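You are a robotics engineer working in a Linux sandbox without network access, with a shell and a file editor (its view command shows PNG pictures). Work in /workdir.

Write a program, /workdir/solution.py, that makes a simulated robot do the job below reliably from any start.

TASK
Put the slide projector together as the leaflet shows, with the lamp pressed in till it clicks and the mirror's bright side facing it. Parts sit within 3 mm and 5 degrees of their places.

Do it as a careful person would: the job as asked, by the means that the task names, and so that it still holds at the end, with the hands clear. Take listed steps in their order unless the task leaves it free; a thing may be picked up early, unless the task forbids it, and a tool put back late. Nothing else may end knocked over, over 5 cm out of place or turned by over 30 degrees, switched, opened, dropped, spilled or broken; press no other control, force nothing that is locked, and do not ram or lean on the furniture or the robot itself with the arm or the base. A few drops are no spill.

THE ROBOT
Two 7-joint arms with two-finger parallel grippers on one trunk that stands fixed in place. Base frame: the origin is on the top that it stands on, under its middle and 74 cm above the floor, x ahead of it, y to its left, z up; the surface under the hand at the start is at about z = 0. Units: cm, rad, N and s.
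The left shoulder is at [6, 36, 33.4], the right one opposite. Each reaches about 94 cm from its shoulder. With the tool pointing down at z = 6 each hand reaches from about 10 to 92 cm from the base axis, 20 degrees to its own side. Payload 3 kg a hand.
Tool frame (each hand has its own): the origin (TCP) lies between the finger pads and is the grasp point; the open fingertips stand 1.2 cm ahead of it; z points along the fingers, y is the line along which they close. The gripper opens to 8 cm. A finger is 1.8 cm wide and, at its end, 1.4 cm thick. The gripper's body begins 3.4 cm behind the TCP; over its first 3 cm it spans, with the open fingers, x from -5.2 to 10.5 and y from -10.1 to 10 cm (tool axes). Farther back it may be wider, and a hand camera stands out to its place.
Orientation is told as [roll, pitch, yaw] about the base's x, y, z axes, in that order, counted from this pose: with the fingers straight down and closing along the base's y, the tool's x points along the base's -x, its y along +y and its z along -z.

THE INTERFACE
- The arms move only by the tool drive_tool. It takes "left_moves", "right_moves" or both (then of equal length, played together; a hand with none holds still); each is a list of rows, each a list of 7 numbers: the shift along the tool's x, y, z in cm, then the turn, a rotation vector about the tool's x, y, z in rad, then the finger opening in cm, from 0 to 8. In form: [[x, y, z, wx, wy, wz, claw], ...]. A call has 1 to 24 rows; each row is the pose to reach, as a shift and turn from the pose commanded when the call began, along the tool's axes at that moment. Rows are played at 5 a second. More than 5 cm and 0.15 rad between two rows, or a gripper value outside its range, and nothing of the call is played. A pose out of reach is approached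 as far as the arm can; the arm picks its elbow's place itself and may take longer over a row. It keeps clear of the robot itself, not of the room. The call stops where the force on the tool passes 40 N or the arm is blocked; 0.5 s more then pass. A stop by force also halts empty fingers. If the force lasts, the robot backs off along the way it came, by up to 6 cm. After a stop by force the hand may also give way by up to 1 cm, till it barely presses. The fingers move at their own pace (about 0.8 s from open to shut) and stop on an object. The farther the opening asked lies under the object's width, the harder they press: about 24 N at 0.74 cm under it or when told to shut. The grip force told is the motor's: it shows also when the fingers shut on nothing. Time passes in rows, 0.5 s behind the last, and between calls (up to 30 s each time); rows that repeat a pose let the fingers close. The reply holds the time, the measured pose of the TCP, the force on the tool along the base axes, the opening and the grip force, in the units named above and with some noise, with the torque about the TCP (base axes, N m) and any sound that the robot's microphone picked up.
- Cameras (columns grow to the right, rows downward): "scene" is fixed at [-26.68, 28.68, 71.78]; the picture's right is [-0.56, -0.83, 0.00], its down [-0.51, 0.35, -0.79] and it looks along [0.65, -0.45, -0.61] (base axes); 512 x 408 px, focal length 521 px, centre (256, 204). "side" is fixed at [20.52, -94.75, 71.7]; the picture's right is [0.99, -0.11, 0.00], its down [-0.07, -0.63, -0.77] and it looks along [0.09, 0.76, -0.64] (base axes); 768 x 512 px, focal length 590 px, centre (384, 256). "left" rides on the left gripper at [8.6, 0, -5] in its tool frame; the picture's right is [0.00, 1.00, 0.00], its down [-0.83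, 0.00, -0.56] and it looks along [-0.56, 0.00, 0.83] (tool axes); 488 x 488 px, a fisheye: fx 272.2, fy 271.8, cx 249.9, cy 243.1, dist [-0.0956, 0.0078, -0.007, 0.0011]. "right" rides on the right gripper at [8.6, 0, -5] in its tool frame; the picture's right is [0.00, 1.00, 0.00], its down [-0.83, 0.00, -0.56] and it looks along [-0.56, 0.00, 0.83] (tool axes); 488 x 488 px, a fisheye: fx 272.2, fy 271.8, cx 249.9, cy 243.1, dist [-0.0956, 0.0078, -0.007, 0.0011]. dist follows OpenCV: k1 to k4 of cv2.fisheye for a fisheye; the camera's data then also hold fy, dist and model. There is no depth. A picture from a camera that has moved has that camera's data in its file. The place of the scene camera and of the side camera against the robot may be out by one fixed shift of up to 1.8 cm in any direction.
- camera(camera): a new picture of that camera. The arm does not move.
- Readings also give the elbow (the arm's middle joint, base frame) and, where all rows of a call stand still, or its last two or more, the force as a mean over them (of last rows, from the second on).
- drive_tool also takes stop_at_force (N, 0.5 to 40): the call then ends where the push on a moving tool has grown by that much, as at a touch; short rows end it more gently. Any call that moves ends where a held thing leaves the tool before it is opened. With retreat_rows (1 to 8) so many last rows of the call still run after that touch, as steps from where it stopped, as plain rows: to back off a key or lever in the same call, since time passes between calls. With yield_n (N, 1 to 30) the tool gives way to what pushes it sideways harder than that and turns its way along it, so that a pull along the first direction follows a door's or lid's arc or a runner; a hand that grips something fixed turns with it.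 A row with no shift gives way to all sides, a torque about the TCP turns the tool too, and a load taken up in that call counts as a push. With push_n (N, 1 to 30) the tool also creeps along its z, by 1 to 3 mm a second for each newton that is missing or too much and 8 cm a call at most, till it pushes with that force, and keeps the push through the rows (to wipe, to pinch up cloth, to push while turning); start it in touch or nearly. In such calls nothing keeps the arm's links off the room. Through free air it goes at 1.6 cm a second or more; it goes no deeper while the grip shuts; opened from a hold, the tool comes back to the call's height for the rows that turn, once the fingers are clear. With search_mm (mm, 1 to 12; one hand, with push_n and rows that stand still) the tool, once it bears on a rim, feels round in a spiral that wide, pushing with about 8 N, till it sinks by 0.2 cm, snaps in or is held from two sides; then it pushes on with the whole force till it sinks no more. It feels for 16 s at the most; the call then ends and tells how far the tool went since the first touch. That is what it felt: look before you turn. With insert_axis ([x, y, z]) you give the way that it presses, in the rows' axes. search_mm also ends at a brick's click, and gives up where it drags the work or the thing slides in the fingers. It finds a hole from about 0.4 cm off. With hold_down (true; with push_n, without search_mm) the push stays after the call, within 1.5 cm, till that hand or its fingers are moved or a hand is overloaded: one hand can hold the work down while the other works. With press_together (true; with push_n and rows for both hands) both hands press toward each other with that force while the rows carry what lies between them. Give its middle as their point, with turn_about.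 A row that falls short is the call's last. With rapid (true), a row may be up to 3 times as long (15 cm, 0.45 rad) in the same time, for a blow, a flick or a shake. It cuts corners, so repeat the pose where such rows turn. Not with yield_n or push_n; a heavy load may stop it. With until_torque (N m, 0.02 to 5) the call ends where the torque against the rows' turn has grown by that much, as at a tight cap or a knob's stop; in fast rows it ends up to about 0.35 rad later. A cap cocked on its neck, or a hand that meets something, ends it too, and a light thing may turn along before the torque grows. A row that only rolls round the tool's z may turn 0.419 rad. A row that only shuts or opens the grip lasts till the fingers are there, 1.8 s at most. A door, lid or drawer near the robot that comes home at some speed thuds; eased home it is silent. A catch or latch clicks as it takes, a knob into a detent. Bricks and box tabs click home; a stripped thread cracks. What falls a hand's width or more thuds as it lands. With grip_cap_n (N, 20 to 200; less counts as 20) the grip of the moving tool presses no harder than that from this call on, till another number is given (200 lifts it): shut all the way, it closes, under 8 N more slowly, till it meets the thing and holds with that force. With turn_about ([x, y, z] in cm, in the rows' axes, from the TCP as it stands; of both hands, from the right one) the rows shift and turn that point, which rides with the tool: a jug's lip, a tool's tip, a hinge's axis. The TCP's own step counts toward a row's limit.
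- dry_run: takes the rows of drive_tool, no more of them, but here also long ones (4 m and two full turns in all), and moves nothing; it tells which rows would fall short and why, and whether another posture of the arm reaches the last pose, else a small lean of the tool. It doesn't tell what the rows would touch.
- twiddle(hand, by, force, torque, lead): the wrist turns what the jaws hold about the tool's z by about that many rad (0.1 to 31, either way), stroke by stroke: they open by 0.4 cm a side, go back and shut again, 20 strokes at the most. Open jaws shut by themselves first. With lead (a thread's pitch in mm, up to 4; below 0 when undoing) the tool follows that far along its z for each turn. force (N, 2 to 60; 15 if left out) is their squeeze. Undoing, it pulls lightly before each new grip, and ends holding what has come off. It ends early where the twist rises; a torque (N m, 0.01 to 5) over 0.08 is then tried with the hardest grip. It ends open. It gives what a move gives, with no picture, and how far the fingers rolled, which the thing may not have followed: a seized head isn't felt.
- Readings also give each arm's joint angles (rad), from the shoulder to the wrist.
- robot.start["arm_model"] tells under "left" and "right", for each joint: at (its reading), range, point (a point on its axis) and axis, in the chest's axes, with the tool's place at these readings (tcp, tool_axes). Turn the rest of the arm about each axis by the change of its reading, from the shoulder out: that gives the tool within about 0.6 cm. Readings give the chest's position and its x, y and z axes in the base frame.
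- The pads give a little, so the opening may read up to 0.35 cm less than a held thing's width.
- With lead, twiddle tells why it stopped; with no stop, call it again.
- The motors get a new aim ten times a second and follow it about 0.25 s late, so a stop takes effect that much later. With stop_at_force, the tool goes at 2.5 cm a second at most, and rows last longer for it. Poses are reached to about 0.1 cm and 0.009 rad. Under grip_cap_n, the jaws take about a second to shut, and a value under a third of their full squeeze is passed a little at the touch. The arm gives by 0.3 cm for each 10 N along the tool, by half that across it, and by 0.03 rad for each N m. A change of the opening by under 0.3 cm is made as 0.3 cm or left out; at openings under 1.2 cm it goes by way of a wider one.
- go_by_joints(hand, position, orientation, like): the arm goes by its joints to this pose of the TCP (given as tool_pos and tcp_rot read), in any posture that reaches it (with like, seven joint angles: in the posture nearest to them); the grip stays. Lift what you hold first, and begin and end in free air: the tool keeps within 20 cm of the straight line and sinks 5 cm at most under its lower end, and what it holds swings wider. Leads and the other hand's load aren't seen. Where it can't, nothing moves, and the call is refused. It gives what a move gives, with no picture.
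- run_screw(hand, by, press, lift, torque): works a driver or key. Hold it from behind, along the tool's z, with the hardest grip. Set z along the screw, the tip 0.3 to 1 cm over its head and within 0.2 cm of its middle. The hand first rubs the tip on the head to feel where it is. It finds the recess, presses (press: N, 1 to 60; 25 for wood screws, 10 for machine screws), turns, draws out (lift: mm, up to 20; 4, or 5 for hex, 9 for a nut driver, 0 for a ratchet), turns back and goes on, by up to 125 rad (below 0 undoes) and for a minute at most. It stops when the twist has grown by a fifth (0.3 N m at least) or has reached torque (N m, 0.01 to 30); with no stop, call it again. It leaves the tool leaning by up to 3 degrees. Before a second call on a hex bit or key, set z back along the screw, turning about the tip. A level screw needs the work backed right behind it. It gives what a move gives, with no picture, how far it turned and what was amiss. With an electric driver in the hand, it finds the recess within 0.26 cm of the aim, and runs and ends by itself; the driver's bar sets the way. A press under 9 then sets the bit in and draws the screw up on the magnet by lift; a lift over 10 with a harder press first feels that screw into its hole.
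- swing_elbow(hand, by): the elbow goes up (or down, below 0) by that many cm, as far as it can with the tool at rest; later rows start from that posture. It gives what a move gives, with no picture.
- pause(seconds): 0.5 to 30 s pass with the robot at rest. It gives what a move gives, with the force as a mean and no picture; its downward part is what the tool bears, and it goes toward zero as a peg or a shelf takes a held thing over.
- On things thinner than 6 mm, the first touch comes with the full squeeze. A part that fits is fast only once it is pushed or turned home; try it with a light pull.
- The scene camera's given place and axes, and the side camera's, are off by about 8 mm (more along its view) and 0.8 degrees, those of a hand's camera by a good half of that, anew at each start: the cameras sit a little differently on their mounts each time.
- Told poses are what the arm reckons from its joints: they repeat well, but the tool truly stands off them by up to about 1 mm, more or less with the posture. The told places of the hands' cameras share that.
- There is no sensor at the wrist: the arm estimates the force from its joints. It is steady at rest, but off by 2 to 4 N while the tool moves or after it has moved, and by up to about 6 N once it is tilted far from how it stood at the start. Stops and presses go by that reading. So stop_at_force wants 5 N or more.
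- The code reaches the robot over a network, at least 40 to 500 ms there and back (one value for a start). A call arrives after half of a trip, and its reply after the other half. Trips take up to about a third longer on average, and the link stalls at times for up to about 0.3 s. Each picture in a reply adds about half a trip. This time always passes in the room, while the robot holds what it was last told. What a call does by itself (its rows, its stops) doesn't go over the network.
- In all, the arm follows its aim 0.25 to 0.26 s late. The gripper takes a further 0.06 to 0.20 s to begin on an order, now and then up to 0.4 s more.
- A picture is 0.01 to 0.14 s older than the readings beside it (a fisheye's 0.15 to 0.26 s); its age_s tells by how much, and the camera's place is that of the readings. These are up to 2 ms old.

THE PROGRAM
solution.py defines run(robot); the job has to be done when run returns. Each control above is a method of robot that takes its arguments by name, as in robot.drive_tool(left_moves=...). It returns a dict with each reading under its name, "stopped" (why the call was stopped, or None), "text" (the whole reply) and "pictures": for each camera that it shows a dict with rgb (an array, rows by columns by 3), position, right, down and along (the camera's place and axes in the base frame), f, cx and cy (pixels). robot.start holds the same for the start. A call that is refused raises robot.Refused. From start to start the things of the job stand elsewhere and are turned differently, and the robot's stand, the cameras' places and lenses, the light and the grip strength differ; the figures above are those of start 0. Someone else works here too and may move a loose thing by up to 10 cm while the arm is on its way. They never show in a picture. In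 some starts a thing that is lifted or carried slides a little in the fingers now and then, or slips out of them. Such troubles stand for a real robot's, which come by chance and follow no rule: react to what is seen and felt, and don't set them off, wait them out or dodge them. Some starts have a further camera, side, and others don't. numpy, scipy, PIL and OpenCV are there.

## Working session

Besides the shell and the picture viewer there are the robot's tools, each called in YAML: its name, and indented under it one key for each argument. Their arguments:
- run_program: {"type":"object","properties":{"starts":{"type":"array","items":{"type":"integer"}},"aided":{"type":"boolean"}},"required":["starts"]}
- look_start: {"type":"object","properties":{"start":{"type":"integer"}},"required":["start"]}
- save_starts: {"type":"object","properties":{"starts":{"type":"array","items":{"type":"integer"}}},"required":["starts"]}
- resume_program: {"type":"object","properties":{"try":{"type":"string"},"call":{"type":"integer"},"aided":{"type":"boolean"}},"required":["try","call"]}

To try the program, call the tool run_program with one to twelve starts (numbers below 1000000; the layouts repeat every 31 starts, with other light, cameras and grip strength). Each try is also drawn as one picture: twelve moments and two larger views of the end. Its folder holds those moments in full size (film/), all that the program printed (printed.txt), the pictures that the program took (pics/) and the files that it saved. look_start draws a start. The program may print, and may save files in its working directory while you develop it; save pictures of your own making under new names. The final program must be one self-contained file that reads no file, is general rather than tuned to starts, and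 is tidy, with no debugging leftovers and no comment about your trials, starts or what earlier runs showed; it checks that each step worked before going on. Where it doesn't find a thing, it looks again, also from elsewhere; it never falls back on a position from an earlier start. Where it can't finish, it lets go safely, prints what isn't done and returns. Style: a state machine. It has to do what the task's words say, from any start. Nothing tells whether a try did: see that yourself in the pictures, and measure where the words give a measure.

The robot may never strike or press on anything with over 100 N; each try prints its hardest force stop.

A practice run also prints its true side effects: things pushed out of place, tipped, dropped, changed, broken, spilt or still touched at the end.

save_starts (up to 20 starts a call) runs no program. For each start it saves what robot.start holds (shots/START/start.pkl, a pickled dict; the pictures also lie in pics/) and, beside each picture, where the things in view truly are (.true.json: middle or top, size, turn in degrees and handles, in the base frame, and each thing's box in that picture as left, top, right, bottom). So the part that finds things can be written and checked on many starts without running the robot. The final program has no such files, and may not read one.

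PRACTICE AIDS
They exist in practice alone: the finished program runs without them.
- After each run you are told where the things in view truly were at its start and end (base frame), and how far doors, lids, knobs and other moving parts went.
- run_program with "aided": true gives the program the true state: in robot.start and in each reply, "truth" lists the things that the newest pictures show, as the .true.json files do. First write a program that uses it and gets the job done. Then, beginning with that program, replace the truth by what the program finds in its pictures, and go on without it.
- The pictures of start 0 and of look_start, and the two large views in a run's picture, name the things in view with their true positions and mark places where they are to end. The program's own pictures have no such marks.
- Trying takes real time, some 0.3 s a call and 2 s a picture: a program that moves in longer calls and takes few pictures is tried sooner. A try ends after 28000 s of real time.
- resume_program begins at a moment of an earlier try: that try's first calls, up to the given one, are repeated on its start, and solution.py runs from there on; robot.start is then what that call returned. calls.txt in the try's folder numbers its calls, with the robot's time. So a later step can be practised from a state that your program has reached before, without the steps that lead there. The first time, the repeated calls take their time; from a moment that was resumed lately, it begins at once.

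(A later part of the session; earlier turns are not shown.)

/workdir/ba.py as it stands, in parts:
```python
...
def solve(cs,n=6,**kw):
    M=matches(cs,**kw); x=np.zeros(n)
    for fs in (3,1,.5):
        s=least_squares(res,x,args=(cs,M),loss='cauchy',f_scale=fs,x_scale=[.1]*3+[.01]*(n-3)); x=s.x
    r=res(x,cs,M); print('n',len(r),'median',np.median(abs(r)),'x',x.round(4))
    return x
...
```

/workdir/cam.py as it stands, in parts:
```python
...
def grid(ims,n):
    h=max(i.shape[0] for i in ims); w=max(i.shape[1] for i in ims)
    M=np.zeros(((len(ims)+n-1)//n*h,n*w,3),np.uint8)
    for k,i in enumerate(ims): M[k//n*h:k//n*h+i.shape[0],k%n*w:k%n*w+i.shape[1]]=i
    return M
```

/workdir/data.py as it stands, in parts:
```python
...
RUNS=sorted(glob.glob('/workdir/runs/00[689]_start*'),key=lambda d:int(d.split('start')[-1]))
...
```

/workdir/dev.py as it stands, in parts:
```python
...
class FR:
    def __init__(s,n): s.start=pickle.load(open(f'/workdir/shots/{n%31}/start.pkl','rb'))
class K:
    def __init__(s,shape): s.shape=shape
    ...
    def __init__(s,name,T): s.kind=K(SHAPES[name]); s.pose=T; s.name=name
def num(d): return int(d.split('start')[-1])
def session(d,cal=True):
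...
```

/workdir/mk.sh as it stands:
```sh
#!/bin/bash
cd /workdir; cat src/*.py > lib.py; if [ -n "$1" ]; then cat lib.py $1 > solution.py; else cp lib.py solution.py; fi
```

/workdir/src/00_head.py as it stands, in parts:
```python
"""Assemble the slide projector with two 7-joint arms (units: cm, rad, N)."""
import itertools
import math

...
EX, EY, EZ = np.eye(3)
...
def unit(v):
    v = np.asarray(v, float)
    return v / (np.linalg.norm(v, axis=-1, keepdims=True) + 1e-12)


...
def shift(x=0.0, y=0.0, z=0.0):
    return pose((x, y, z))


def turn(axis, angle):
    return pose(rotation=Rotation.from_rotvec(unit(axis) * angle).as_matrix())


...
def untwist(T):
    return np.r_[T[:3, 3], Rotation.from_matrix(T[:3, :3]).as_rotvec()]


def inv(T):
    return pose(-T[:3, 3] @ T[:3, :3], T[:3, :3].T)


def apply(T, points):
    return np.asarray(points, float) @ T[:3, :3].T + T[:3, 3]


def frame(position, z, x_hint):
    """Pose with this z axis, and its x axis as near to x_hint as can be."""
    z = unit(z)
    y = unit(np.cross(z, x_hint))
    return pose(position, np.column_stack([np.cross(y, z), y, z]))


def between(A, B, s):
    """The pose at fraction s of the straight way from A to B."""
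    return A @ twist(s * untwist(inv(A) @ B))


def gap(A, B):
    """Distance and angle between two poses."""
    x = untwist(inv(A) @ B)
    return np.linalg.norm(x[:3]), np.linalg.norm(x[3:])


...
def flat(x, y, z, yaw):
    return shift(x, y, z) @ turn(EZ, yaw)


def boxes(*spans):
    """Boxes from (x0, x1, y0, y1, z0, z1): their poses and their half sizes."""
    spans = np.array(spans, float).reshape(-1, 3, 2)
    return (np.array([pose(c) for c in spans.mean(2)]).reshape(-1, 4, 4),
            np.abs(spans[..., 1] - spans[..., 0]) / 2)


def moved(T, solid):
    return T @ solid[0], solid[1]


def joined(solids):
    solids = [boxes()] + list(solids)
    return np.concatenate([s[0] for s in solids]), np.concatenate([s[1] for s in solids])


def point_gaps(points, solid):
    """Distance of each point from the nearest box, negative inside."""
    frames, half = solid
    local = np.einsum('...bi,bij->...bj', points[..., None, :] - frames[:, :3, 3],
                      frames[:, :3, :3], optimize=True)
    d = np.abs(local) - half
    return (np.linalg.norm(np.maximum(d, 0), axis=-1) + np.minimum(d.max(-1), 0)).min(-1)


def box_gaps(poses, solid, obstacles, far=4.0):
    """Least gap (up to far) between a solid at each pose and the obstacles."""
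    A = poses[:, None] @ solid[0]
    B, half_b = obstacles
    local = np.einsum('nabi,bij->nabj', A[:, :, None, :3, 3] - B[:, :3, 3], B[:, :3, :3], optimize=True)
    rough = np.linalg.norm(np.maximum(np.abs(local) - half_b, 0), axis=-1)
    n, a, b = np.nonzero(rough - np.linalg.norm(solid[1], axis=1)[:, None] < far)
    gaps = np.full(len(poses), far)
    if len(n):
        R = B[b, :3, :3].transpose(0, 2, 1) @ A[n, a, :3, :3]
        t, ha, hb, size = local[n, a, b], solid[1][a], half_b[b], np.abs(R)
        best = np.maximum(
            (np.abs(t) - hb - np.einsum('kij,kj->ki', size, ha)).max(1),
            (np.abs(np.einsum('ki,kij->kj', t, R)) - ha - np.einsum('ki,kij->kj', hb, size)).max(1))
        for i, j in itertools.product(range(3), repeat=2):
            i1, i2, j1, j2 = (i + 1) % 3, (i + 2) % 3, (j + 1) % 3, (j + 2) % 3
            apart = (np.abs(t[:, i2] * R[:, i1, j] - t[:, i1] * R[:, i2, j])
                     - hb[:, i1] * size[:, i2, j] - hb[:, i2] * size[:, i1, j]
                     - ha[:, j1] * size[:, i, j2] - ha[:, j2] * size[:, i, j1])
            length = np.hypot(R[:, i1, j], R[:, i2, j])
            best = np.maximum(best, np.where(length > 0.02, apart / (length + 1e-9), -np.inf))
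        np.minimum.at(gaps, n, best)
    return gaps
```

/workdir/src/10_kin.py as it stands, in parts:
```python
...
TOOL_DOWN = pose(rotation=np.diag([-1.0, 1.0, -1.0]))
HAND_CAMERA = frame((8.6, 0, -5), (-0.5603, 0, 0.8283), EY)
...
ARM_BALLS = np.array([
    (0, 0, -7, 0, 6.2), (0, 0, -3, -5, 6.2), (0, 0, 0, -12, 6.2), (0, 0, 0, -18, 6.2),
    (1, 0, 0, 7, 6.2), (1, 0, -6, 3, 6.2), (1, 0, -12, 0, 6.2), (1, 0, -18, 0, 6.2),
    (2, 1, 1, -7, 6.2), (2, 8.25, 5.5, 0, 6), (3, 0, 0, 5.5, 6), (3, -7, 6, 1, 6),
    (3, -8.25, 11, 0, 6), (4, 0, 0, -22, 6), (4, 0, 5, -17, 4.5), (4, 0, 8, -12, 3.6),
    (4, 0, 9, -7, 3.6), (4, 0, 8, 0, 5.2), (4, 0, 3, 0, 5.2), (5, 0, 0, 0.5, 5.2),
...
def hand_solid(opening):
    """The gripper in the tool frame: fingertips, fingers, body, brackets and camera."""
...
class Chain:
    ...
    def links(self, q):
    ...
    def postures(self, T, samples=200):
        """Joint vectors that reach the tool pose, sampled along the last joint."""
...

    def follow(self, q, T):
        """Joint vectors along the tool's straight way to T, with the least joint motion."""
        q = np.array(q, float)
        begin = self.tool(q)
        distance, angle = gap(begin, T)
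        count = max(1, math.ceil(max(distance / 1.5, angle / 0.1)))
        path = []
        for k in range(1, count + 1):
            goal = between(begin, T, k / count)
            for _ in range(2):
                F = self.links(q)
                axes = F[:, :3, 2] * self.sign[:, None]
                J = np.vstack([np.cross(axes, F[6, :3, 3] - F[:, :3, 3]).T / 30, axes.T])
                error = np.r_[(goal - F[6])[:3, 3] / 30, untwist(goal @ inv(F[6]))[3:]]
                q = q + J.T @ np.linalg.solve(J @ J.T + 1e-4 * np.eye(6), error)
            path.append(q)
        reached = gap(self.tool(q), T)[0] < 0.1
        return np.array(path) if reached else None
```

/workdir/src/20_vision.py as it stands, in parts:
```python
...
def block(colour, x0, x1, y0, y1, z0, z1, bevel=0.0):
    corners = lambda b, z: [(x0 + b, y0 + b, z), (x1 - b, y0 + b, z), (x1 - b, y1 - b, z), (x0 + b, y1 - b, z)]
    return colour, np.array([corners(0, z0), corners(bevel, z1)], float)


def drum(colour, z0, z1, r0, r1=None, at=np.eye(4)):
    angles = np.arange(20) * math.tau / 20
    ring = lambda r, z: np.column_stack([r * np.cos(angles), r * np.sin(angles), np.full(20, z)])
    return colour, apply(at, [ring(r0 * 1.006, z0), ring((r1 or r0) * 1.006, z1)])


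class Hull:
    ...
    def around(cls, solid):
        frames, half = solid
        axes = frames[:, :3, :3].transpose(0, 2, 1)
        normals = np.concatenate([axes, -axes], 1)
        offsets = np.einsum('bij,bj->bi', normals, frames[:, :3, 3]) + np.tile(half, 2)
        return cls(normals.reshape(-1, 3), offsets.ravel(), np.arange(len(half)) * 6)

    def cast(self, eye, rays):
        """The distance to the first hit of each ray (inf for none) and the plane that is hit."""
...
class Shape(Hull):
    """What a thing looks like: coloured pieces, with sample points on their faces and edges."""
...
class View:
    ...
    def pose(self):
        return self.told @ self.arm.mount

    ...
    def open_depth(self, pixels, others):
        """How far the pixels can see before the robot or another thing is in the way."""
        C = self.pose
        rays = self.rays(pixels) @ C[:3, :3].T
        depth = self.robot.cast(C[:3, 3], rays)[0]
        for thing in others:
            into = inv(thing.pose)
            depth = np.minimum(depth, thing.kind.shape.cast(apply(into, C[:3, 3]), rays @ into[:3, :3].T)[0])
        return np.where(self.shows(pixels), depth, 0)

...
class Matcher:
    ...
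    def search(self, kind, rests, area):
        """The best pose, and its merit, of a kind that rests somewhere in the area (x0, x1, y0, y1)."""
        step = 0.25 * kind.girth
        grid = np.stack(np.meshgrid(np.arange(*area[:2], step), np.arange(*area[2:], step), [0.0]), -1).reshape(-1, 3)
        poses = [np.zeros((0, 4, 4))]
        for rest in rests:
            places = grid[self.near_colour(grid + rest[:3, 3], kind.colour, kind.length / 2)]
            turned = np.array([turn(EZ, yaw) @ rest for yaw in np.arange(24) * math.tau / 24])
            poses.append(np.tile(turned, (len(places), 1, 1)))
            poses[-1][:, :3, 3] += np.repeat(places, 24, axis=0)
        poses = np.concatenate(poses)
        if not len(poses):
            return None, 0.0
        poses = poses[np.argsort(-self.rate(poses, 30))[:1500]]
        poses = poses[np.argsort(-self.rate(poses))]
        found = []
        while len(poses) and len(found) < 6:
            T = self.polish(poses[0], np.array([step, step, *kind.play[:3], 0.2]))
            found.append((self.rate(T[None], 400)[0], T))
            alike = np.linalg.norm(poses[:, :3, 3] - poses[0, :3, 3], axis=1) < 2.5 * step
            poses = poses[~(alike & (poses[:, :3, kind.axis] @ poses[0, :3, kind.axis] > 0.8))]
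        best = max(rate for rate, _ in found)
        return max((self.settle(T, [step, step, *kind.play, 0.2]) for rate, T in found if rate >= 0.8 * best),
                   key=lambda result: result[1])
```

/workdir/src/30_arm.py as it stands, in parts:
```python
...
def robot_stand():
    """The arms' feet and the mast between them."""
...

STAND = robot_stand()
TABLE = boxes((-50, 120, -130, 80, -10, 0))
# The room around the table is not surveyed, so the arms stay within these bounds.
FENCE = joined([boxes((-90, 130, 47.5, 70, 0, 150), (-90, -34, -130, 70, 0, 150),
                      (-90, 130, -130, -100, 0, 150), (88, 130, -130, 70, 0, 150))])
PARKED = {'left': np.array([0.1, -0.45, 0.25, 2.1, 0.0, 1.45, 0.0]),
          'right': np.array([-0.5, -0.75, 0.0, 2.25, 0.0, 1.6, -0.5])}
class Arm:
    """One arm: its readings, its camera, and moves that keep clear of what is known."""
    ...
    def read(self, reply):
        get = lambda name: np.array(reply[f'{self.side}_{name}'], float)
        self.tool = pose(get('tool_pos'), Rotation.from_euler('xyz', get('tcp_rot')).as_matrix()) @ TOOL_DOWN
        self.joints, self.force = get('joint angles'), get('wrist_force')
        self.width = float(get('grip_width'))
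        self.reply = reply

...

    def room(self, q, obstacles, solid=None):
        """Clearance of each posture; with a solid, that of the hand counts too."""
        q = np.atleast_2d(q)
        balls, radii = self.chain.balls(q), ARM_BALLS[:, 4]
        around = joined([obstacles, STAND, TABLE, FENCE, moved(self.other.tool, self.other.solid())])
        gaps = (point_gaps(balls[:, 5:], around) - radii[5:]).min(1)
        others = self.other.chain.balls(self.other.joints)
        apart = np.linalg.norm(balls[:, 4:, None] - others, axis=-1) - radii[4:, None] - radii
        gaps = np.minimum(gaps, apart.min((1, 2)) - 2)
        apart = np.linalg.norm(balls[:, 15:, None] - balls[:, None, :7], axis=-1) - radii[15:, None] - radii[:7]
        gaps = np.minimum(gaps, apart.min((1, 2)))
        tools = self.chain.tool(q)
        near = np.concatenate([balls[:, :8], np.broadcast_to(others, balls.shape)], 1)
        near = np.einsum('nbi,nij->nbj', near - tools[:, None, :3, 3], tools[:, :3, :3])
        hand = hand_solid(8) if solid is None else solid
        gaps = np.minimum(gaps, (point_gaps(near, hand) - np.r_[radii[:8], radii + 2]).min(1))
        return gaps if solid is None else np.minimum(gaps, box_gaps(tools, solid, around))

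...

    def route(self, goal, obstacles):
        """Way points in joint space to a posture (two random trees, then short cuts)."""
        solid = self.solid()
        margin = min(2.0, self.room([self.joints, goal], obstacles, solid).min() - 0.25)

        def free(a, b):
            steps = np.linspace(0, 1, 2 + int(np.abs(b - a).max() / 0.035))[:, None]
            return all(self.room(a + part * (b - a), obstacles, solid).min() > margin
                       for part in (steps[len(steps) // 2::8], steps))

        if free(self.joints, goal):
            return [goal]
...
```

View /workdir/view/sheet.png

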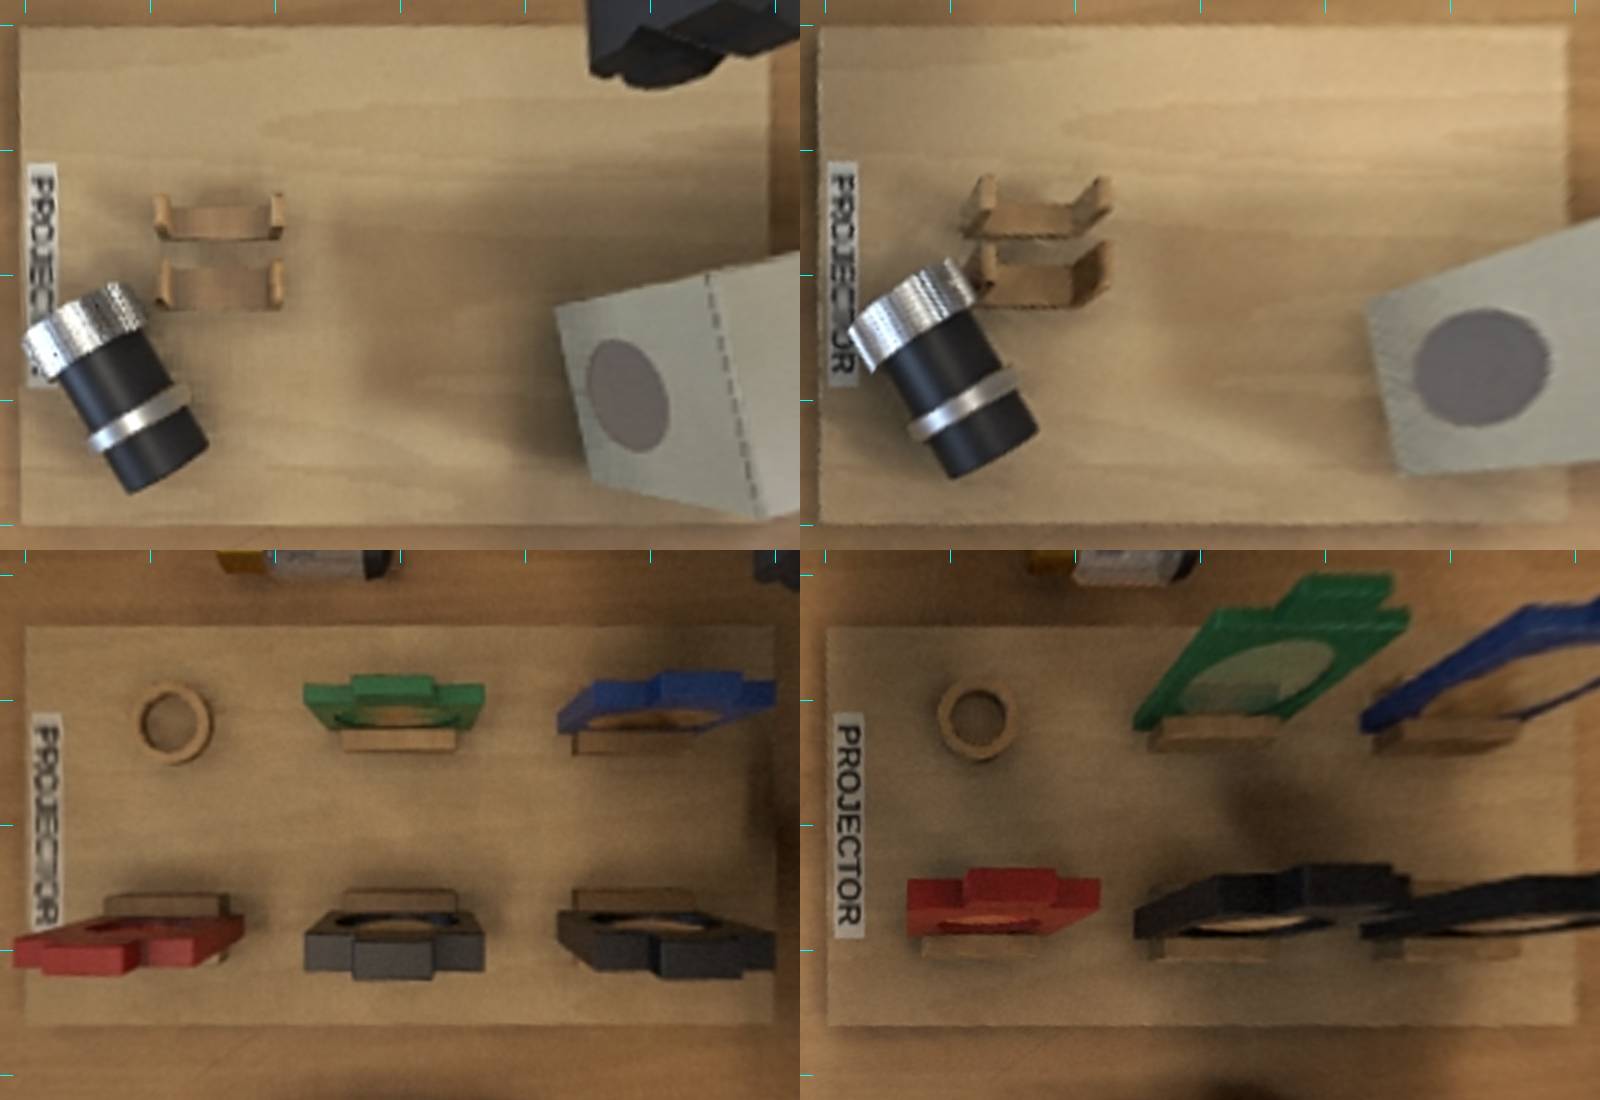

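```bash
cd /workdir && cat > src/25_things.py <<'E'
# --------------------------------------------------------------------------
# The kit: what its parts look like, how they rest and where they can be held
# --------------------------------------------------------------------------

ALONG_X = turn(EY, math.pi / 2)
HALF_TURN = turn(EZ, math.pi)
SPINS = [turn(EZ, k * math.tau / 24) for k in range(24)]

Grasp = collections.namedtuple('Grasp', 'pose width cost')


@dataclasses.dataclass(eq=False)
class Kind:
    name: str
    shape: Shape
    solid: tuple                # boxes to keep clear of
    colour: str                 # the colour that gives it away ...
    span: float                 # ... within this distance of its origin
    girth: float                # the size of its finest feature
    rests: tuple = (np.eye(4),)
    play: tuple = (0.05, 0.003, 0.003)  # how far height and tilt may differ from a rest
    axis: int = 0               # its axis that points the way it is turned
    twins: tuple = (np.eye(4),)  # turns that leave it the same
    grasps: tuple = ()
    rise: float = 0.0           # the height from which it is lowered into its place

    @property
    def round(self):
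        return self.axis == 2


@dataclasses.dataclass(eq=False)
class Thing:
    kind: Kind
    pose: np.ndarray
    views: list
    fitted: bool = False

    @property
    def solid(self):
        return moved(self.pose, self.kind.solid)


def holds(point, approach, closing, width, cost):
    """The two grasps, half a turn apart, that come in along approach and close along closing."""
    return [Grasp(frame(point, approach, s * np.cross(closing, approach)), width, cost) for s in (1, -1)]


def leaning(angle):
    return np.array([math.sin(angle), 0, -math.cos(angle)])


def round_holds(heights, angles, width, beyond):
    """Grasps across a round body; the fingertips reach so far beyond its axis."""
    grasps = []
    for (height, cost), angle in itertools.product(heights, np.radians(angles)):
        back = max(0, 1.2 * math.sin(angle) + 0.9 * abs(math.cos(angle)) - beyond)
        grasps += holds((-back, 0, height), leaning(angle), EY, width, cost)
    return grasps


def plate(name, colour, thickness, twins=(np.eye(4), HALF_TURN)):
    t = thickness / 2
    shape = Shape(block(colour, -t, t, -2.8, 2.8, -3, 2.8), block(colour, -t, t, -1.2, 1.2, 2.7, 4),
                  drum(None, -t - 0.03, t + 0.03, 2.25, at=ALONG_X))
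    grasps = [grasp for angle in (0, 0.3, -0.3, 0.6, -0.6)
              for grasp in holds((0, 0, 2), leaning(angle), EY, 5.6, 2 * abs(angle))]
    return Kind(name, shape, boxes((-t, t, -2.8, 2.8, -3, 2.8), (-t, t, -1.2, 1.2, 2.8, 4)), colour, 3.5, 3.2,
                rests=(shift(z=3.7),), play=(0.3, 0.04, 0.04), twins=twins, grasps=grasps, rise=8.5)


def lamp():
    shape = Shape(drum('brass', -3.32, -1.52, 0.95), drum('grey', -1.52, -1, 0.95, 1.13), drum('grey', -1, 2.3, 1.13),
                  drum('black', 2.3, 2.95, 1.21, 1.11), drum('black', 2.95, 3.33, 1.11, 0.45), step=0.25)
    grasps = round_holds(((1.2, 0), (0.4, 0.2), (1.8, 0.3)), (0, 25, 40, 45, 55, 63, 68, 78, 90, 110, 130), 2.6, 0.9)
    return Kind('lamp', shape, boxes((-1.25, 1.25, -1.25, 1.25, -1.3, 3.35), (-0.9, 0.9, -0.9, 0.9, -3.35, -1.3)),
                'brass', 3.5, 2.6, rests=(shift(z=1.3) @ ALONG_X,), play=(0.5, 0.12, 0.12), axis=2, twins=SPINS,
                grasps=grasps, rise=6.0)


def barrel():
    shape = Shape(drum('black', -3.35, 1.7, 1.76), drum('grey', -1.5, -0.74, 2.05), drum('grey', 1.7, 3.38, 2.13),
                  drum(None, 3.38, 3.41, 1.8), step=0.25)
    angles = (45, 60, 75, 90, 105, 120, 135)
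    grasps = round_holds(((2.6, 0),), angles, 4.3, 1.2) + round_holds(((0.5, 0),), angles, 3.5, 1.2)
    grasps += holds((0, 0, 0), EX, EZ, 6.8, 0.5)
    return Kind('lens barrel', shape, boxes((-2.1, 2.1, -2.1, 2.1, -3.4, 3.4)), 'black', 2.0, 3.6,
                rests=(shift(z=2.15) @ ALONG_X,), play=(0.5, 0.12, 0.12), axis=2, twins=SPINS, grasps=grasps, rise=7.0)


def hood():
    shape = Shape(block('cream', -8.54, 8.54, -3.48, 3.48, -3.9, 3.75), drum('black', 3.75, 5.95, 1.7, at=shift(-3.7)),
                  drum(None, 8.5, 8.57, 1.9, at=shift(z=-0.9) @ ALONG_X))
    grasps = [grasp for x, angle in itertools.product((0, 2), (0, 0.3, -0.3, 0.55, -0.55))
              for grasp in holds((x, 0, 2.95), leaning(angle), EY, 7.0, 0.3 * x + 2 * abs(angle))]
    grasps += [Grasp(shift(-3.7) @ spin @ frame((0, 0, 5.5), leaning(angle), EX), 3.4, 2.5 + 2 * abs(angle))
               for spin, angle in itertools.product(SPINS[::2], (0, 0.35, -0.35))]
    return Kind('hood', shape, boxes((-8.55, 8.55, -3.5, 3.5, -3.9, 3.8), (-5.4, -2, -1.7, 1.7, 3.8, 6.2)), 'black',
                5.0, 5.0, rests=(shift(z=3.9),), play=(0.6, 0.12, 0.12), grasps=grasps, rise=8.5)


def bed():
    fittings = [(x0, x1, s * 2.3, s * 3.2, 2.3, 5) for x0, x1 in ((-13.1, 3.3), (5.1, 7.3)) for s in (-1, 1)]
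    fittings += [(9.25, 13, -2.35, 2.35, 2.3, 3.6), (9.25, 13, -2.35, -1.8, 2.3, 5.7), (9.25, 13, 1.8, 2.35, 2.3, 5.7)]
    shape = Shape(block('grey', -15.5, 15.5, -5.5, 5.5, 0, 2.1), block('grey', -15.5, 15.5, -5.5, 5.5, 2.1, 2.4, 0.3),
                  drum('grey', 2.3, 3.3, 1.6, at=shift(-8.6)),
                  *(block('grey', -13.04, 3.24, y - 0.15, y + 0.15, 2.3, 4.7) for y in (-3.02, 3.02)),
                  *(block(None, *span[:2], *sorted(span[2:4]), *span[4:]) for span in fittings[2:]), step=0.5)
    solid = boxes((-15.5, 15.5, -5.5, 5.5, 0, 2.4), (-10.2, -7, -1.6, 1.6, 2.4, 3.4), *fittings)
    return Kind('bed', shape, solid, 'grey', 2.0, 8.0)


def board(name, half_width, *fittings):
    shape = Shape(block('board', -half_width, half_width, -15, 15, 0, 0.8),
                  block('grey', -4.5, 4.5, -14.85, -13.65, 0.7, 0.83), step=0.7)
    return Kind(name, shape, boxes((-half_width, half_width, -15, 15, 0, 0.8), *fittings), 'board', 6.0, 8.0, axis=1)


def leaflet():
    colour, corners = block('grey', 0, 0.1, -21, 21, 0, 29.7)
    solid = moved(turn(EY, 0.47), boxes((0, 14, -21.3, 21.3, -0.3, 30)))
    return Kind('leaflet', Shape((colour, apply(turn(EY, 0.47), corners)), step=1.0), solid, 'grey', 4.0, 12.0)


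LEAFLET, BED, LAMP, HOOD, BARREL = leaflet(), bed(), lamp(), hood(), barrel()
MIRROR = plate('mirror', 'blue', 0.8, twins=(np.eye(4),))
CONDENSER = plate('condenser', 'black', 1.2)
FILTER = plate('heat filter', 'green', 0.6)
CARRIER = plate('slide carrier', 'red', 0.9)
HOOD_BOARD = board('hood board', 10, (-2.6, 1.5, -9.6, -4.6, 0, 3.4))
GLASS_BOARD = board('glass board', 8, (-5.5, -2.5, -10.5, -7.5, 0, 1.8),
                    *((x - 1.4, x + 1.4, y - 2.25, y + 2.25, 0, 2.2)
                      for x, y in ((4, -9), (4, 0), (4, 9), (-4, 0), (-4, 9))))

# The leaflet's steps: each part and its place in the bed's frame, whose x is the light's way.
STEPS = [(LAMP, shift(-8.6, 0, 5.75)),
         (MIRROR, shift(-12.2, 0, 5.4)),
         (CONDENSER, shift(-4.8, 0, 5.4)),
         (CONDENSER, shift(2.2, 0, 5.4)),
         (FILTER, shift(-1.3, 0, 5.4)),
         (HOOD, shift(-4.9, 0, 6.3)),
         (CARRIER, shift(6.2, 0, 5.4)),
         (BARREL, shift(11.78, 0, 5.4) @ ALONG_X)]


def squared(kind, T):
    """The same pose of a round part, with its x axis pointing down as far as it can."""
    return frame(T[:3, 3], T[:3, 2], -EZ if abs(T[2, 2]) < 0.9 else EX) if kind.round else T


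def misfit(kind, A, B):
    """Distance and angle between two poses of a part, its symmetry aside."""
    if kind.round:
        return gap(A, B)[0], math.acos(np.clip(A[:3, 2] @ B[:3, 2], -1, 1))
    return min((gap(A @ twin, B) for twin in kind.twins), key=lambda pair: pair[1])


E
cat > src/35_plan.py <<'E'
# --------------------------------------------------------------------------
# Choosing an arm, a grasp and the ways in and out
# --------------------------------------------------------------------------

Way = collections.namedtuple('Way', 'posture poses')
Move = collections.namedtuple('Move', 'arm grasp opening take put target')


class Planner:
    """Plans how to bring one part from a pose to one of some targets."""

    def __init__(self, arms, kind, obstacles):
        self.arms, self.kind, self.obstacles = arms, kind, obstacles
        self.around = joined([obstacles, STAND, TABLE, FENCE])
        body = tuple(part[6:] for part in hand_solid(0))
        gaps = box_gaps(np.array([grasp.pose for grasp in kind.grasps]), body, kind.solid)
        self.grasps = [grasp for grasp, room in zip(kind.grasps, gaps) if room > 0.2]
        self.puts = {}

    def crowding(self, tools, opening):
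        """The cost of how near the hand comes to things at each pose; inf where it can't be."""
        cost = np.full(len(tools), np.inf)
        hand = hand_solid(opening)
        index = np.flatnonzero(tools[:, 2, 2] < -0.25)
        fingers = box_gaps(tools[index], tuple(part[:6] for part in hand), self.around, 0.6)
        index, fingers = index[fingers > 0.15], fingers[fingers > 0.15]
        body = box_gaps(tools[index], tuple(part[6:] for part in hand), self.around, 1.5)
        cost[index] = np.where(body > 0.3, 2 * np.maximum(0.35 - fingers, 0) + 1.2 * (1.5 - body) ** 2, np.inf)
        return cost

    def way(self, arm, T, opening, rise, slants, load=None):
        """(cost, way) for the tool to come down to T from a clear posture above, or None."""
        posture = arm.posture_for(T, self.obstacles)
        if posture is None:
            return None
        hand = hand_solid(opening)
        for slant in slants:
            poses = [shift(z=2) @ T, pose(2 * EZ + (rise - 2) * unit((1 - slant) * EZ - slant * T[:3, 2])) @ T]
            path = arm.chain.follow(posture[1], poses)
            if path is None or arm.chain.slack(path).min() < 0.05 or arm.room(path, self.obstacles).min() < 0.7:
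                continue
            gaps = box_gaps(arm.chain.tool(path), hand, self.around)
            if gaps.min() > 0.2 and arm.room(path[-1], self.obstacles, joined([hand] + (load or []))).min() > 0.7:
                return posture[0] + arm.strain(path[-1]) + 0.3 * slant, Way(path[-1], [*poses[::-1], T])
        return None

    def put(self, arm, grasp, targets):
        """(cost, (way, target)) for the best of the targets, each given with a cost, or None."""
        key = arm.side, id(grasp), id(targets)
        if key not in self.puts:
            poses = np.array([target @ twin for _, target in targets for twin in self.kind.twins])
            opening = min(8, grasp.width + 1)
            costs = np.repeat([cost for cost, _ in targets], len(self.kind.twins))
            costs = costs + self.crowding(poses @ grasp.pose, opening) + 0.6 * (1 + (poses @ grasp.pose)[:, 2, 2])
            load = [moved(inv(grasp.pose), self.kind.solid)]

            def weigh(target):
                way = self.way(arm, target @ grasp.pose, opening, self.kind.rise, (0,), load)
                return way and (way[0], (way[1], target))

            self.puts[key] = cheapest(zip(costs, poses), weigh, lambda target: arm.ease(target @ grasp.pose), 4)
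        return self.puts[key]

    def move(self, T, targets, patience=25):
        """(cost, move) from the part's pose T, or None."""
        spins = self.kind.twins if self.kind.round else [np.eye(4)]
        options = []
        for width, spare in itertools.product({grasp.width for grasp in self.grasps}, (1.8, 0.9)):
            pairs = [(grasp, spin) for grasp in self.grasps if grasp.width == width for spin in spins]
            tools = np.array([T @ spin @ grasp.pose for grasp, spin in pairs])
            opening = min(8, width + spare)
            costs = self.crowding(tools, opening) + (spare < 1) * 0.8 + 4 * tools[:, 2, 1] ** 2
            options += [(cost + grasp.cost + 0.6 * (1 + tool[2, 2]), (arm, grasp, opening, tool))
                        for cost, (grasp, _), tool in zip(costs, pairs, tools) for arm in self.arms]

        def weigh(option):
            arm, grasp, opening, tool = option
            put = self.put(arm, grasp, targets)
            take = put and self.way(arm, tool, opening, 8.0, (0, 0.5, 1), [moved(inv(grasp.pose), self.kind.solid)])
            return take and (take[0] + put[0], Move(arm, grasp, opening, take[1], *put[1]))

        return cheapest(options, weigh, lambda option: option[0].ease(option[3]), patience)

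    def relay(self, T, targets, spots):
        """(cost, move) that lays the part down on a spot from where it can reach a target, or None."""
        stops = []
        for spot, yaw in itertools.product(spots, np.arange(8) * math.tau / 8):
            rest = flat(*spot, yaw) @ self.kind.rests[0]
            if box_gaps(rest[None], self.kind.solid, self.obstacles)[0] > 2:
                onward = self.move(rest, targets, 4)
                if onward:
                    stops.append((onward[0], rest))
        return self.move(T, sorted(stops, key=lambda stop: stop[0])[:10]) if stops else None


E
python3 - <<'E'
s=open('/workdir/src/00_head.py').read()
s=s.replace("import itertools\n","import collections\nimport dataclasses\nimport itertools\n")
s=s.replace('''    frames, half = solid
    local = np.einsum('...bi,bij->...bj', points[..., None, :] - frames[:, :3, 3],
                      frames[:, :3, :3], optimize=True)
    d = np.abs(local) - half
''','''    d = np.abs(in_frames(points, solid[0])) - solid[1]
''').replace('''def point_gaps(''','''def in_frames(points, frames):
    """Each point in each of the frames."""
    axes = frames[:, :3, :3]
    local = points @ axes.transpose(1, 0, 2).reshape(3, -1) - np.einsum('bi,bij->bj', frames[:, :3, 3], axes).ravel()
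    return local.reshape(*points.shape[:-1], len(frames), 3)


def point_gaps(''').replace('''np.einsum('nabi,bij->nabj', A[:, :, None, :3, 3] - B[:, :3, 3], B[:, :3, :3], optimize=True)''','in_frames(A[..., :3, 3], B)')
s+='''def cheapest(options, weigh, estimate, patience):
    """The (cost, result) of least cost among (cost, item) options, or None.

    weigh(item) gives (further cost, result) or None; estimate(item) is a quick guess at that
    further cost. Once there is a result, only so many more items are weighed.
    """
    queue = [(cost, k, cost, item, False) for k, (cost, item) in enumerate(options) if cost < math.inf]
    heapq.heapify(queue)
    best = None
    while queue and patience > 0 and queue[0][0] < (best[0] if best else math.inf):
        _, k, cost, item, estimated = heapq.heappop(queue)
        if not estimated:
            heapq.heappush(queue, (cost + estimate(item), k, cost, item, True))
            continue
        outcome = weigh(item)
        if outcome and (best is None or cost + outcome[0] < best[0]):
            best = cost + outcome[0], outcome[1]
        patience -= best is not None
    return best


'''
s=s.replace("import itertools\n","import heapq\nimport itertools\n")
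open('/workdir/src/00_head.py','w').write(s)
s=open('/workdir/src/10_kin.py').read()
a=s.index("    def follow(")
s=s[:a]+'''    def follow(self, q, poses):
        """Joint vectors along the tool's straight way through the poses, with the least joint motion."""
        path, begin = [], self.tool(q)
        for end in poses:
            distance, angle = gap(begin, end)
            count = max(1, math.ceil(max(distance / 1.5, angle / 0.1)))
            for k in range(1, count + 1):
                goal = between(begin, end, k / count)
                for _ in range(2):
                    F = self.links(q)
                    axes = F[:, :3, 2] * self.sign[:, None]
                    J = np.vstack([np.cross(axes, F[6, :3, 3] - F[:, :3, 3]).T / 30, axes.T])
                    error = np.r_[(goal - F[6])[:3, 3] / 30, untwist(goal @ inv(F[6]))[3:]]
                    q = q + J.T @ np.linalg.solve(J @ J.T + 1e-4 * np.eye(6), error)
                path.append(q)
            begin = end
        return np.array(path) if gap(self.tool(q), begin)[0] < 0.1 else None


'''
open('/workdir/src/10_kin.py','w').write(s)
s=open('/workdir/src/30_arm.py').read()
a=s.index("    def room(self"); b=s.index("    def route(self")
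s=s[:a]+'''    def room(self, q, obstacles, solid=None, other=None):
        """Clearance of each posture, the other arm parked or as given; with a solid, the hand's too."""
        q = np.atleast_2d(q)
        other = PARKED[self.other.side] if other is None else other
        balls, others, radii = self.chain.balls(q), self.other.chain.balls(other), ARM_BALLS[:, 4]
        around = joined([obstacles, STAND, TABLE, FENCE, moved(self.other.chain.tool(other), OPEN_HAND)])
        gaps = (point_gaps(balls[:, 5:], around) - radii[5:]).min(1)
        apart = np.linalg.norm(balls[:, 4:, None] - others, axis=-1) - radii[4:, None] - radii
        gaps = np.minimum(gaps, apart.min((1, 2)) - 2)
        apart = np.linalg.norm(balls[:, 15:, None] - balls[:, None, :7], axis=-1) - radii[15:, None] - radii[:7]
        gaps = np.minimum(gaps, apart.min((1, 2)))
        tools = self.chain.tool(q)
        near = np.concatenate([balls[:, :8], np.broadcast_to(others, balls.shape)], 1)
        near = (near - tools[:, None, :3, 3]) @ tools[:, :3, :3]
        gaps = np.minimum(gaps, (point_gaps(near, solid or OPEN_HAND) - np.r_[radii[:8], radii + 2]).min(1))
        return np.minimum(gaps, box_gaps(tools, solid, around)) if solid else gaps

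    def strain(self, q, near=None):
        """How awkward postures are: near a limit, twisted, stretched, or far from another."""
        slack = np.minimum(q - self.chain.low, self.chain.high - q)
        cost = (np.maximum(0.4 - slack, 0) ** 2).sum(-1) * 12 + 0.35 * q[..., 2] ** 2 + 0.1 * q[..., 4] ** 2
        cost += 0.3 * np.maximum(np.abs(q[..., 0]) - 1.3, 0) ** 2 + 4 * np.maximum(1.1 - q[..., 3], 0) ** 2
        return cost if near is None else cost + 0.08 * ((q - near) ** 2).sum(-1)

    def ease(self, T, near=None):
        """The least strain at a tool pose, whatever is in the way."""
        return self.strain(self.chain.postures(T, 80), near).min(initial=math.inf)

    def posture_for(self, T, obstacles, near=None, solid=None):
        """(cost, posture) of the easiest clear posture at a tool pose, or None."""
        q = self.chain.postures(T)
        q = q[(self.chain.slack(q) > 0.06) & (q[:, 3] > 0.75)]
        if not len(q):
            return None
        cost = self.strain(q, near)
        order = np.argsort(cost)
        order = order[np.unique((np.linspace(0, 1, 20) ** 2 * (len(order) - 1)).astype(int))]
        gaps = self.room(q[order], obstacles, solid)
        cost = np.where(gaps > 1.0, cost[order] + 0.4 * np.maximum(3.5 - gaps, 0), np.inf)
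        best = np.argmin(cost)
        return (cost[best], q[order[best]]) if np.isfinite(cost[best]) else None

    def viewpoint(self, target, distance, obstacles, dislike=lambda camera: 0):
        """(cost, posture) that shows a point to the hand's camera from above, or None."""
        options = []
        for yaw, lean, roll, (scale, high) in itertools.product(
                np.arange(14) * math.tau / 14, (-0.15, 0.15, 0.45, 0.75), (0, -0.35, 0.35), ((1, 0.2), (1.35, 0.3))):
            ray = scale * distance * np.array([0, -math.sin(high), math.cos(high)])
            T = pose(target) @ turn(EZ, yaw) @ turn(EY, lean) @ turn(EX, roll) @ TOOL_DOWN
            T = T @ pose(-apply(HAND_CAMERA, ray))
            camera = T @ HAND_CAMERA
            slant = 1 - unit(camera[:3, 3] - target)[2]
            options.append((dislike(camera) + 3 * (scale - 1) + 0.3 * abs(roll) + 3 * slant + (1 + camera[2, 2]), T))

        def weigh(T):
            sight = np.linspace(target, (T @ HAND_CAMERA)[:3, 3], 12)[3:]
            clear = point_gaps(sight, STAND).min() > 1
            return clear and self.posture_for(T, obstacles, self.joints, self.solid())

        return cheapest(options, weigh, lambda T: self.ease(T, self.joints), 10)

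'''+s[b:]
s=s.replace("self.room([self.joints, goal], obstacles, solid)","self.room([self.joints, goal], obstacles, solid, other)").replace("self.room(a + part * (b - a), obstacles, solid)","self.room(a + part * (b - a), obstacles, solid, other)").replace("        solid = self.solid()\n        margin","        solid, other = self.solid(), self.other.joints\n        margin")
s=s.replace("STAND = robot_stand()\n","STAND = robot_stand()\nOPEN_HAND = hand_solid(8)\n")
open('/workdir/src/30_arm.py','w').write(s)
s=open('/workdir/src/20_vision.py').read()
s=s.replace("kind.length / 2","kind.span").replace("            places = grid[self","            rest = shift(z=0.8 * kind.play[0]) @ rest\n            places = grid[self")
s=s.replace('''            into = inv(thing.pose)
            depth = np.minimum(depth, thing.kind.shape.cast(apply(into, C[:3, 3]), rays @ into[:3, :3].T)[0])
''','''            shape, into = thing.kind.shape, inv(thing.pose)
            eye, turned = apply(into, C[:3, 3]), rays @ into[:3, :3].T
            near = np.linalg.norm(np.cross(turned, eye), axis=1) < np.linalg.norm(shape.corners, axis=1).max()
            depth[near] = np.minimum(depth[near], shape.cast(eye, turned[near])[0])
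''')
s+="\n\n"
open('/workdir/src/20_vision.py','w').write(s)
s=open('/workdir/dev.py').read()
a=s.index("class K:"); b=s.index("def num(")
s=s[:a]+'''KINDS=dict(bed=BED,leaflet=LEAFLET,lamp=LAMP,hood=HOOD,barrel=BARREL,mirror=MIRROR,condenser=CONDENSER,filter=FILTER,carrier=CARRIER,hood_board=HOOD_BOARD,glass_board=GLASS_BOARD)
SHAPES={k:v.shape for k,v in KINDS.items()}
def Th(name,T):
    t=Thing(KINDS[name],T,[]); t.name=name; return t
'''+s[b:]
open('/workdir/dev.py','w').write(s)
E
./mk.sh; cat > p1.py <<'E'
from dev import *
import sys
FIT=pickle.load(open('fit.pkl','rb'))
def spots_for(obs,bed,n=4):
    g=np.array([(x,y,0) for x in np.arange(16,58,2.) for y in np.arange(-70,36,2.)]); r=point_gaps(g+[0,0,1],joined([obs,STAND,FENCE]))
    sc=np.minimum(r,12)-.1*np.linalg.norm(g-bed[:3,3],axis=1); out=[]
    for k in range(n):
        i=np.argmax(sc); out.append(g[i]); sc[np.linalg.norm(g-g[i],axis=1)<14]=-99
    return out
def desc(m):
    g=m.grasp.pose; T=m.take.poses[-1]; P=m.put.poses[-1]
    return '%s w%.1f a%3.0f%s take tilt%2.0f put tilt%2.0f'%(m.arm.side[0],m.grasp.width,math.degrees(math.acos(-g[2,2])),'c' if g[2,0]>0.01 else 'b',math.degrees(math.acos(min(1,-T[2,2]))),math.degrees(math.acos(min(1,-P[2,2]))))
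if __name__=='__main__':
  for d in RUNS[int(sys.argv[1])::2]:
    fr=FR(num(d)); A=[Arm(fr,k) for k in('left','right')]; A[0].other,A[1].other=A[1],A[0]
    TT=[Th(n,P) for n,P in FIT[num(d)]]; bed=[t for t in TT if t.kind is BED][0].pose; o=[]
    for kind,goal in STEPS:
        th=[t for t in TT if t.kind is kind and not t.fitted][0]; obs=joined(t.solid for t in TT if t is not th); t0=time.time()
        pl=Planner(A,kind,obs); tg=[(0,bed@goal)]; T=squared(kind,th.pose); m=pl.move(T,tg); s='%.1f %s'%(m[0],desc(m[1])) if m else 'none'
        if not m or m[0]>8:
            m2=pl.relay(T,tg,spots_for(obs,bed)); s+=' | relay '+('%.1f %s %s'%(m2[0],desc(m2[1]),m2[1].target[:2,3]) if m2 else 'NONE')
        if kind in(LAMP,HOOD,BARREL) or not m or m[0]>3: o.append('%s: %s (%.0fs)'%(kind.name[:6],s,time.time()-t0))
        th.pose=bed@goal; th.fitted=True
    print(num(d),';  '.join(o),flush=True)
E
export OMP_NUM_THREADS=1; python3 p1.py 0 > o0.txt & python3 p1.py 1 > o1.txt; wait; cat o0.txt o1.txt
```

```text
0 lamp: none | relay NONE (3s);  hood: 4.3 r w7.0 a 17b take tilt17 put tilt17 (0s);  slide : none | relay NONE (2s);  lens b: 1.0 l w4.3 a 90c take tilt16 put tilt 0 (0s)
2 lamp: none | relay 1.6 r w2.6 a130c take tilt45 put tilt40 [56. 18.] (3s);  hood: 3.9 r w7.0 a  0b take tilt 1 put tilt 0 (0s);  lens b: none | relay NONE (2s)
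4 lamp: none | relay NONE (3s);  hood: 1.8 l w7.0 a 17c take tilt17 put tilt17 (0s);  lens b: none | relay 2.6 r w6.8 a 90b take tilt45 put tilt30 [56. 30.] (2s)
6 lamp: none | relay 1.4 r w2.6 a 78c take tilt 8 put tilt12 [ 22. -68.] (2s);  hood: 1.3 l w7.0 a 17b take tilt17 put tilt17 (0s);  lens b: 2.5 r w4.3 a105c take tilt18 put tilt21 (0s)
8 lamp: none | relay 1.1 l w2.6 a 78b take tilt12 put tilt12 [56. 30.] (3s);  hood: 1.7 r w7.0 a 17c take tilt17 put tilt17 (0s);  lens b: 0.8 l w4.3 a105c take tilt17 put tilt21 (0s)
10 lamp: 0.6 l w2.6 a 45b take tilt44 put tilt45 (0s);  hood: 4.0 r w7.0 a  0b take tilt 1 put tilt 0 (0s);  lens b: none | relay 1.1 r w6.8 a 90b take tilt15 put tilt 0 [56. 20.] (2s)
14 lamp: none | relay NONE (3s);  hood: 1.9 l w7.0 a 32b take tilt31 put tilt32 (0s);  lens b: none | relay 1.1 l w4.3 a 60b take tilt24 put tilt30 [56. 24.] (2s)
17 lamp: none | relay 1.0 r w2.6 a110c take tilt22 put tilt20 [ 48. -68.] (3s);  hood: 0.7 l w7.0 a 17c take tilt17 put tilt17 (0s);  lens b: 0.3 l w4.3 a 90c take tilt 6 put tilt15 (0s)
20 lamp: 0.6 r w2.6 a 45b take tilt43 put tilt45 (0s);  hood: 4.1 r w7.0 a  0b take tilt12 put tilt 0 (0s);  lens b: 6.5 r w4.3 a 60b take tilt27 put tilt30 (0s)
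1 lamp: 3.2 l w2.6 a 68c take tilt14 put tilt68 (0s);  hood: 2.3 r w7.0 a  0b take tilt 1 put tilt 0 (0s);  lens b: 0.7 l w4.3 a 90c take tilt 1 put tilt15 (0s)
3 lamp: none | relay NONE (3s);  hood: 3.9 r w7.0 a  0b take tilt 5 put tilt 0 (0s);  lens b: none | relay NONE (2s)
5 lamp: none | relay 0.9 r w2.6 a 78b take tilt21 put tilt12 [40. 24.] (4s);  hood: 3.9 r w7.0 a  0b take tilt 5 put tilt 0 (0s);  lens b: none | relay 2.7 r w6.8 a 90b take tilt45 put tilt 0 [56. 20.] (2s)
7 lamp: 0.5 l w2.6 a 45b take tilt45 put tilt45 (0s);  hood: 1.5 r w7.0 a  0b take tilt 0 put tilt 0 (0s);  lens b: none | relay 0.9 l w6.8 a 90b take tilt16 put tilt 0 [ 16. -16.] (2s)
9 lamp: none | relay NONE (2s);  conden: none | relay NONE (1s);  heat f: none | relay NONE (1s);  hood: 5.7 r w3.4 a 20c take tilt20 put tilt20 (0s);  slide : none | relay NONE (0s);  lens b: none | relay NONE (2s)
12 lamp: 2.4 l w2.6 a 68c take tilt16 put tilt68 (0s);  hood: 1.7 r w7.0 a  0b take tilt 0 put tilt 0 (0s);  lens b: none | relay 0.6 l w4.3 a105b take tilt18 put tilt15 [56. 30.] (2s)
15 lamp: none | relay NONE (3s);  conden: none | relay NONE (0s);  heat f: none | relay NONE (1s);  hood: 6.6 r w3.4 a 20c take tilt20 put tilt20 (0s);  slide : none | relay NONE (0s);  lens b: none | relay NONE (2s)
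18 lamp: none | relay NONE (3s);  hood: 2.8 l w7.0 a 32b take tilt32 put tilt32 (0s);  lens b: none | relay 1.8 l w4.3 a105b take tilt16 put tilt15 [56. 30.] (2s)
```

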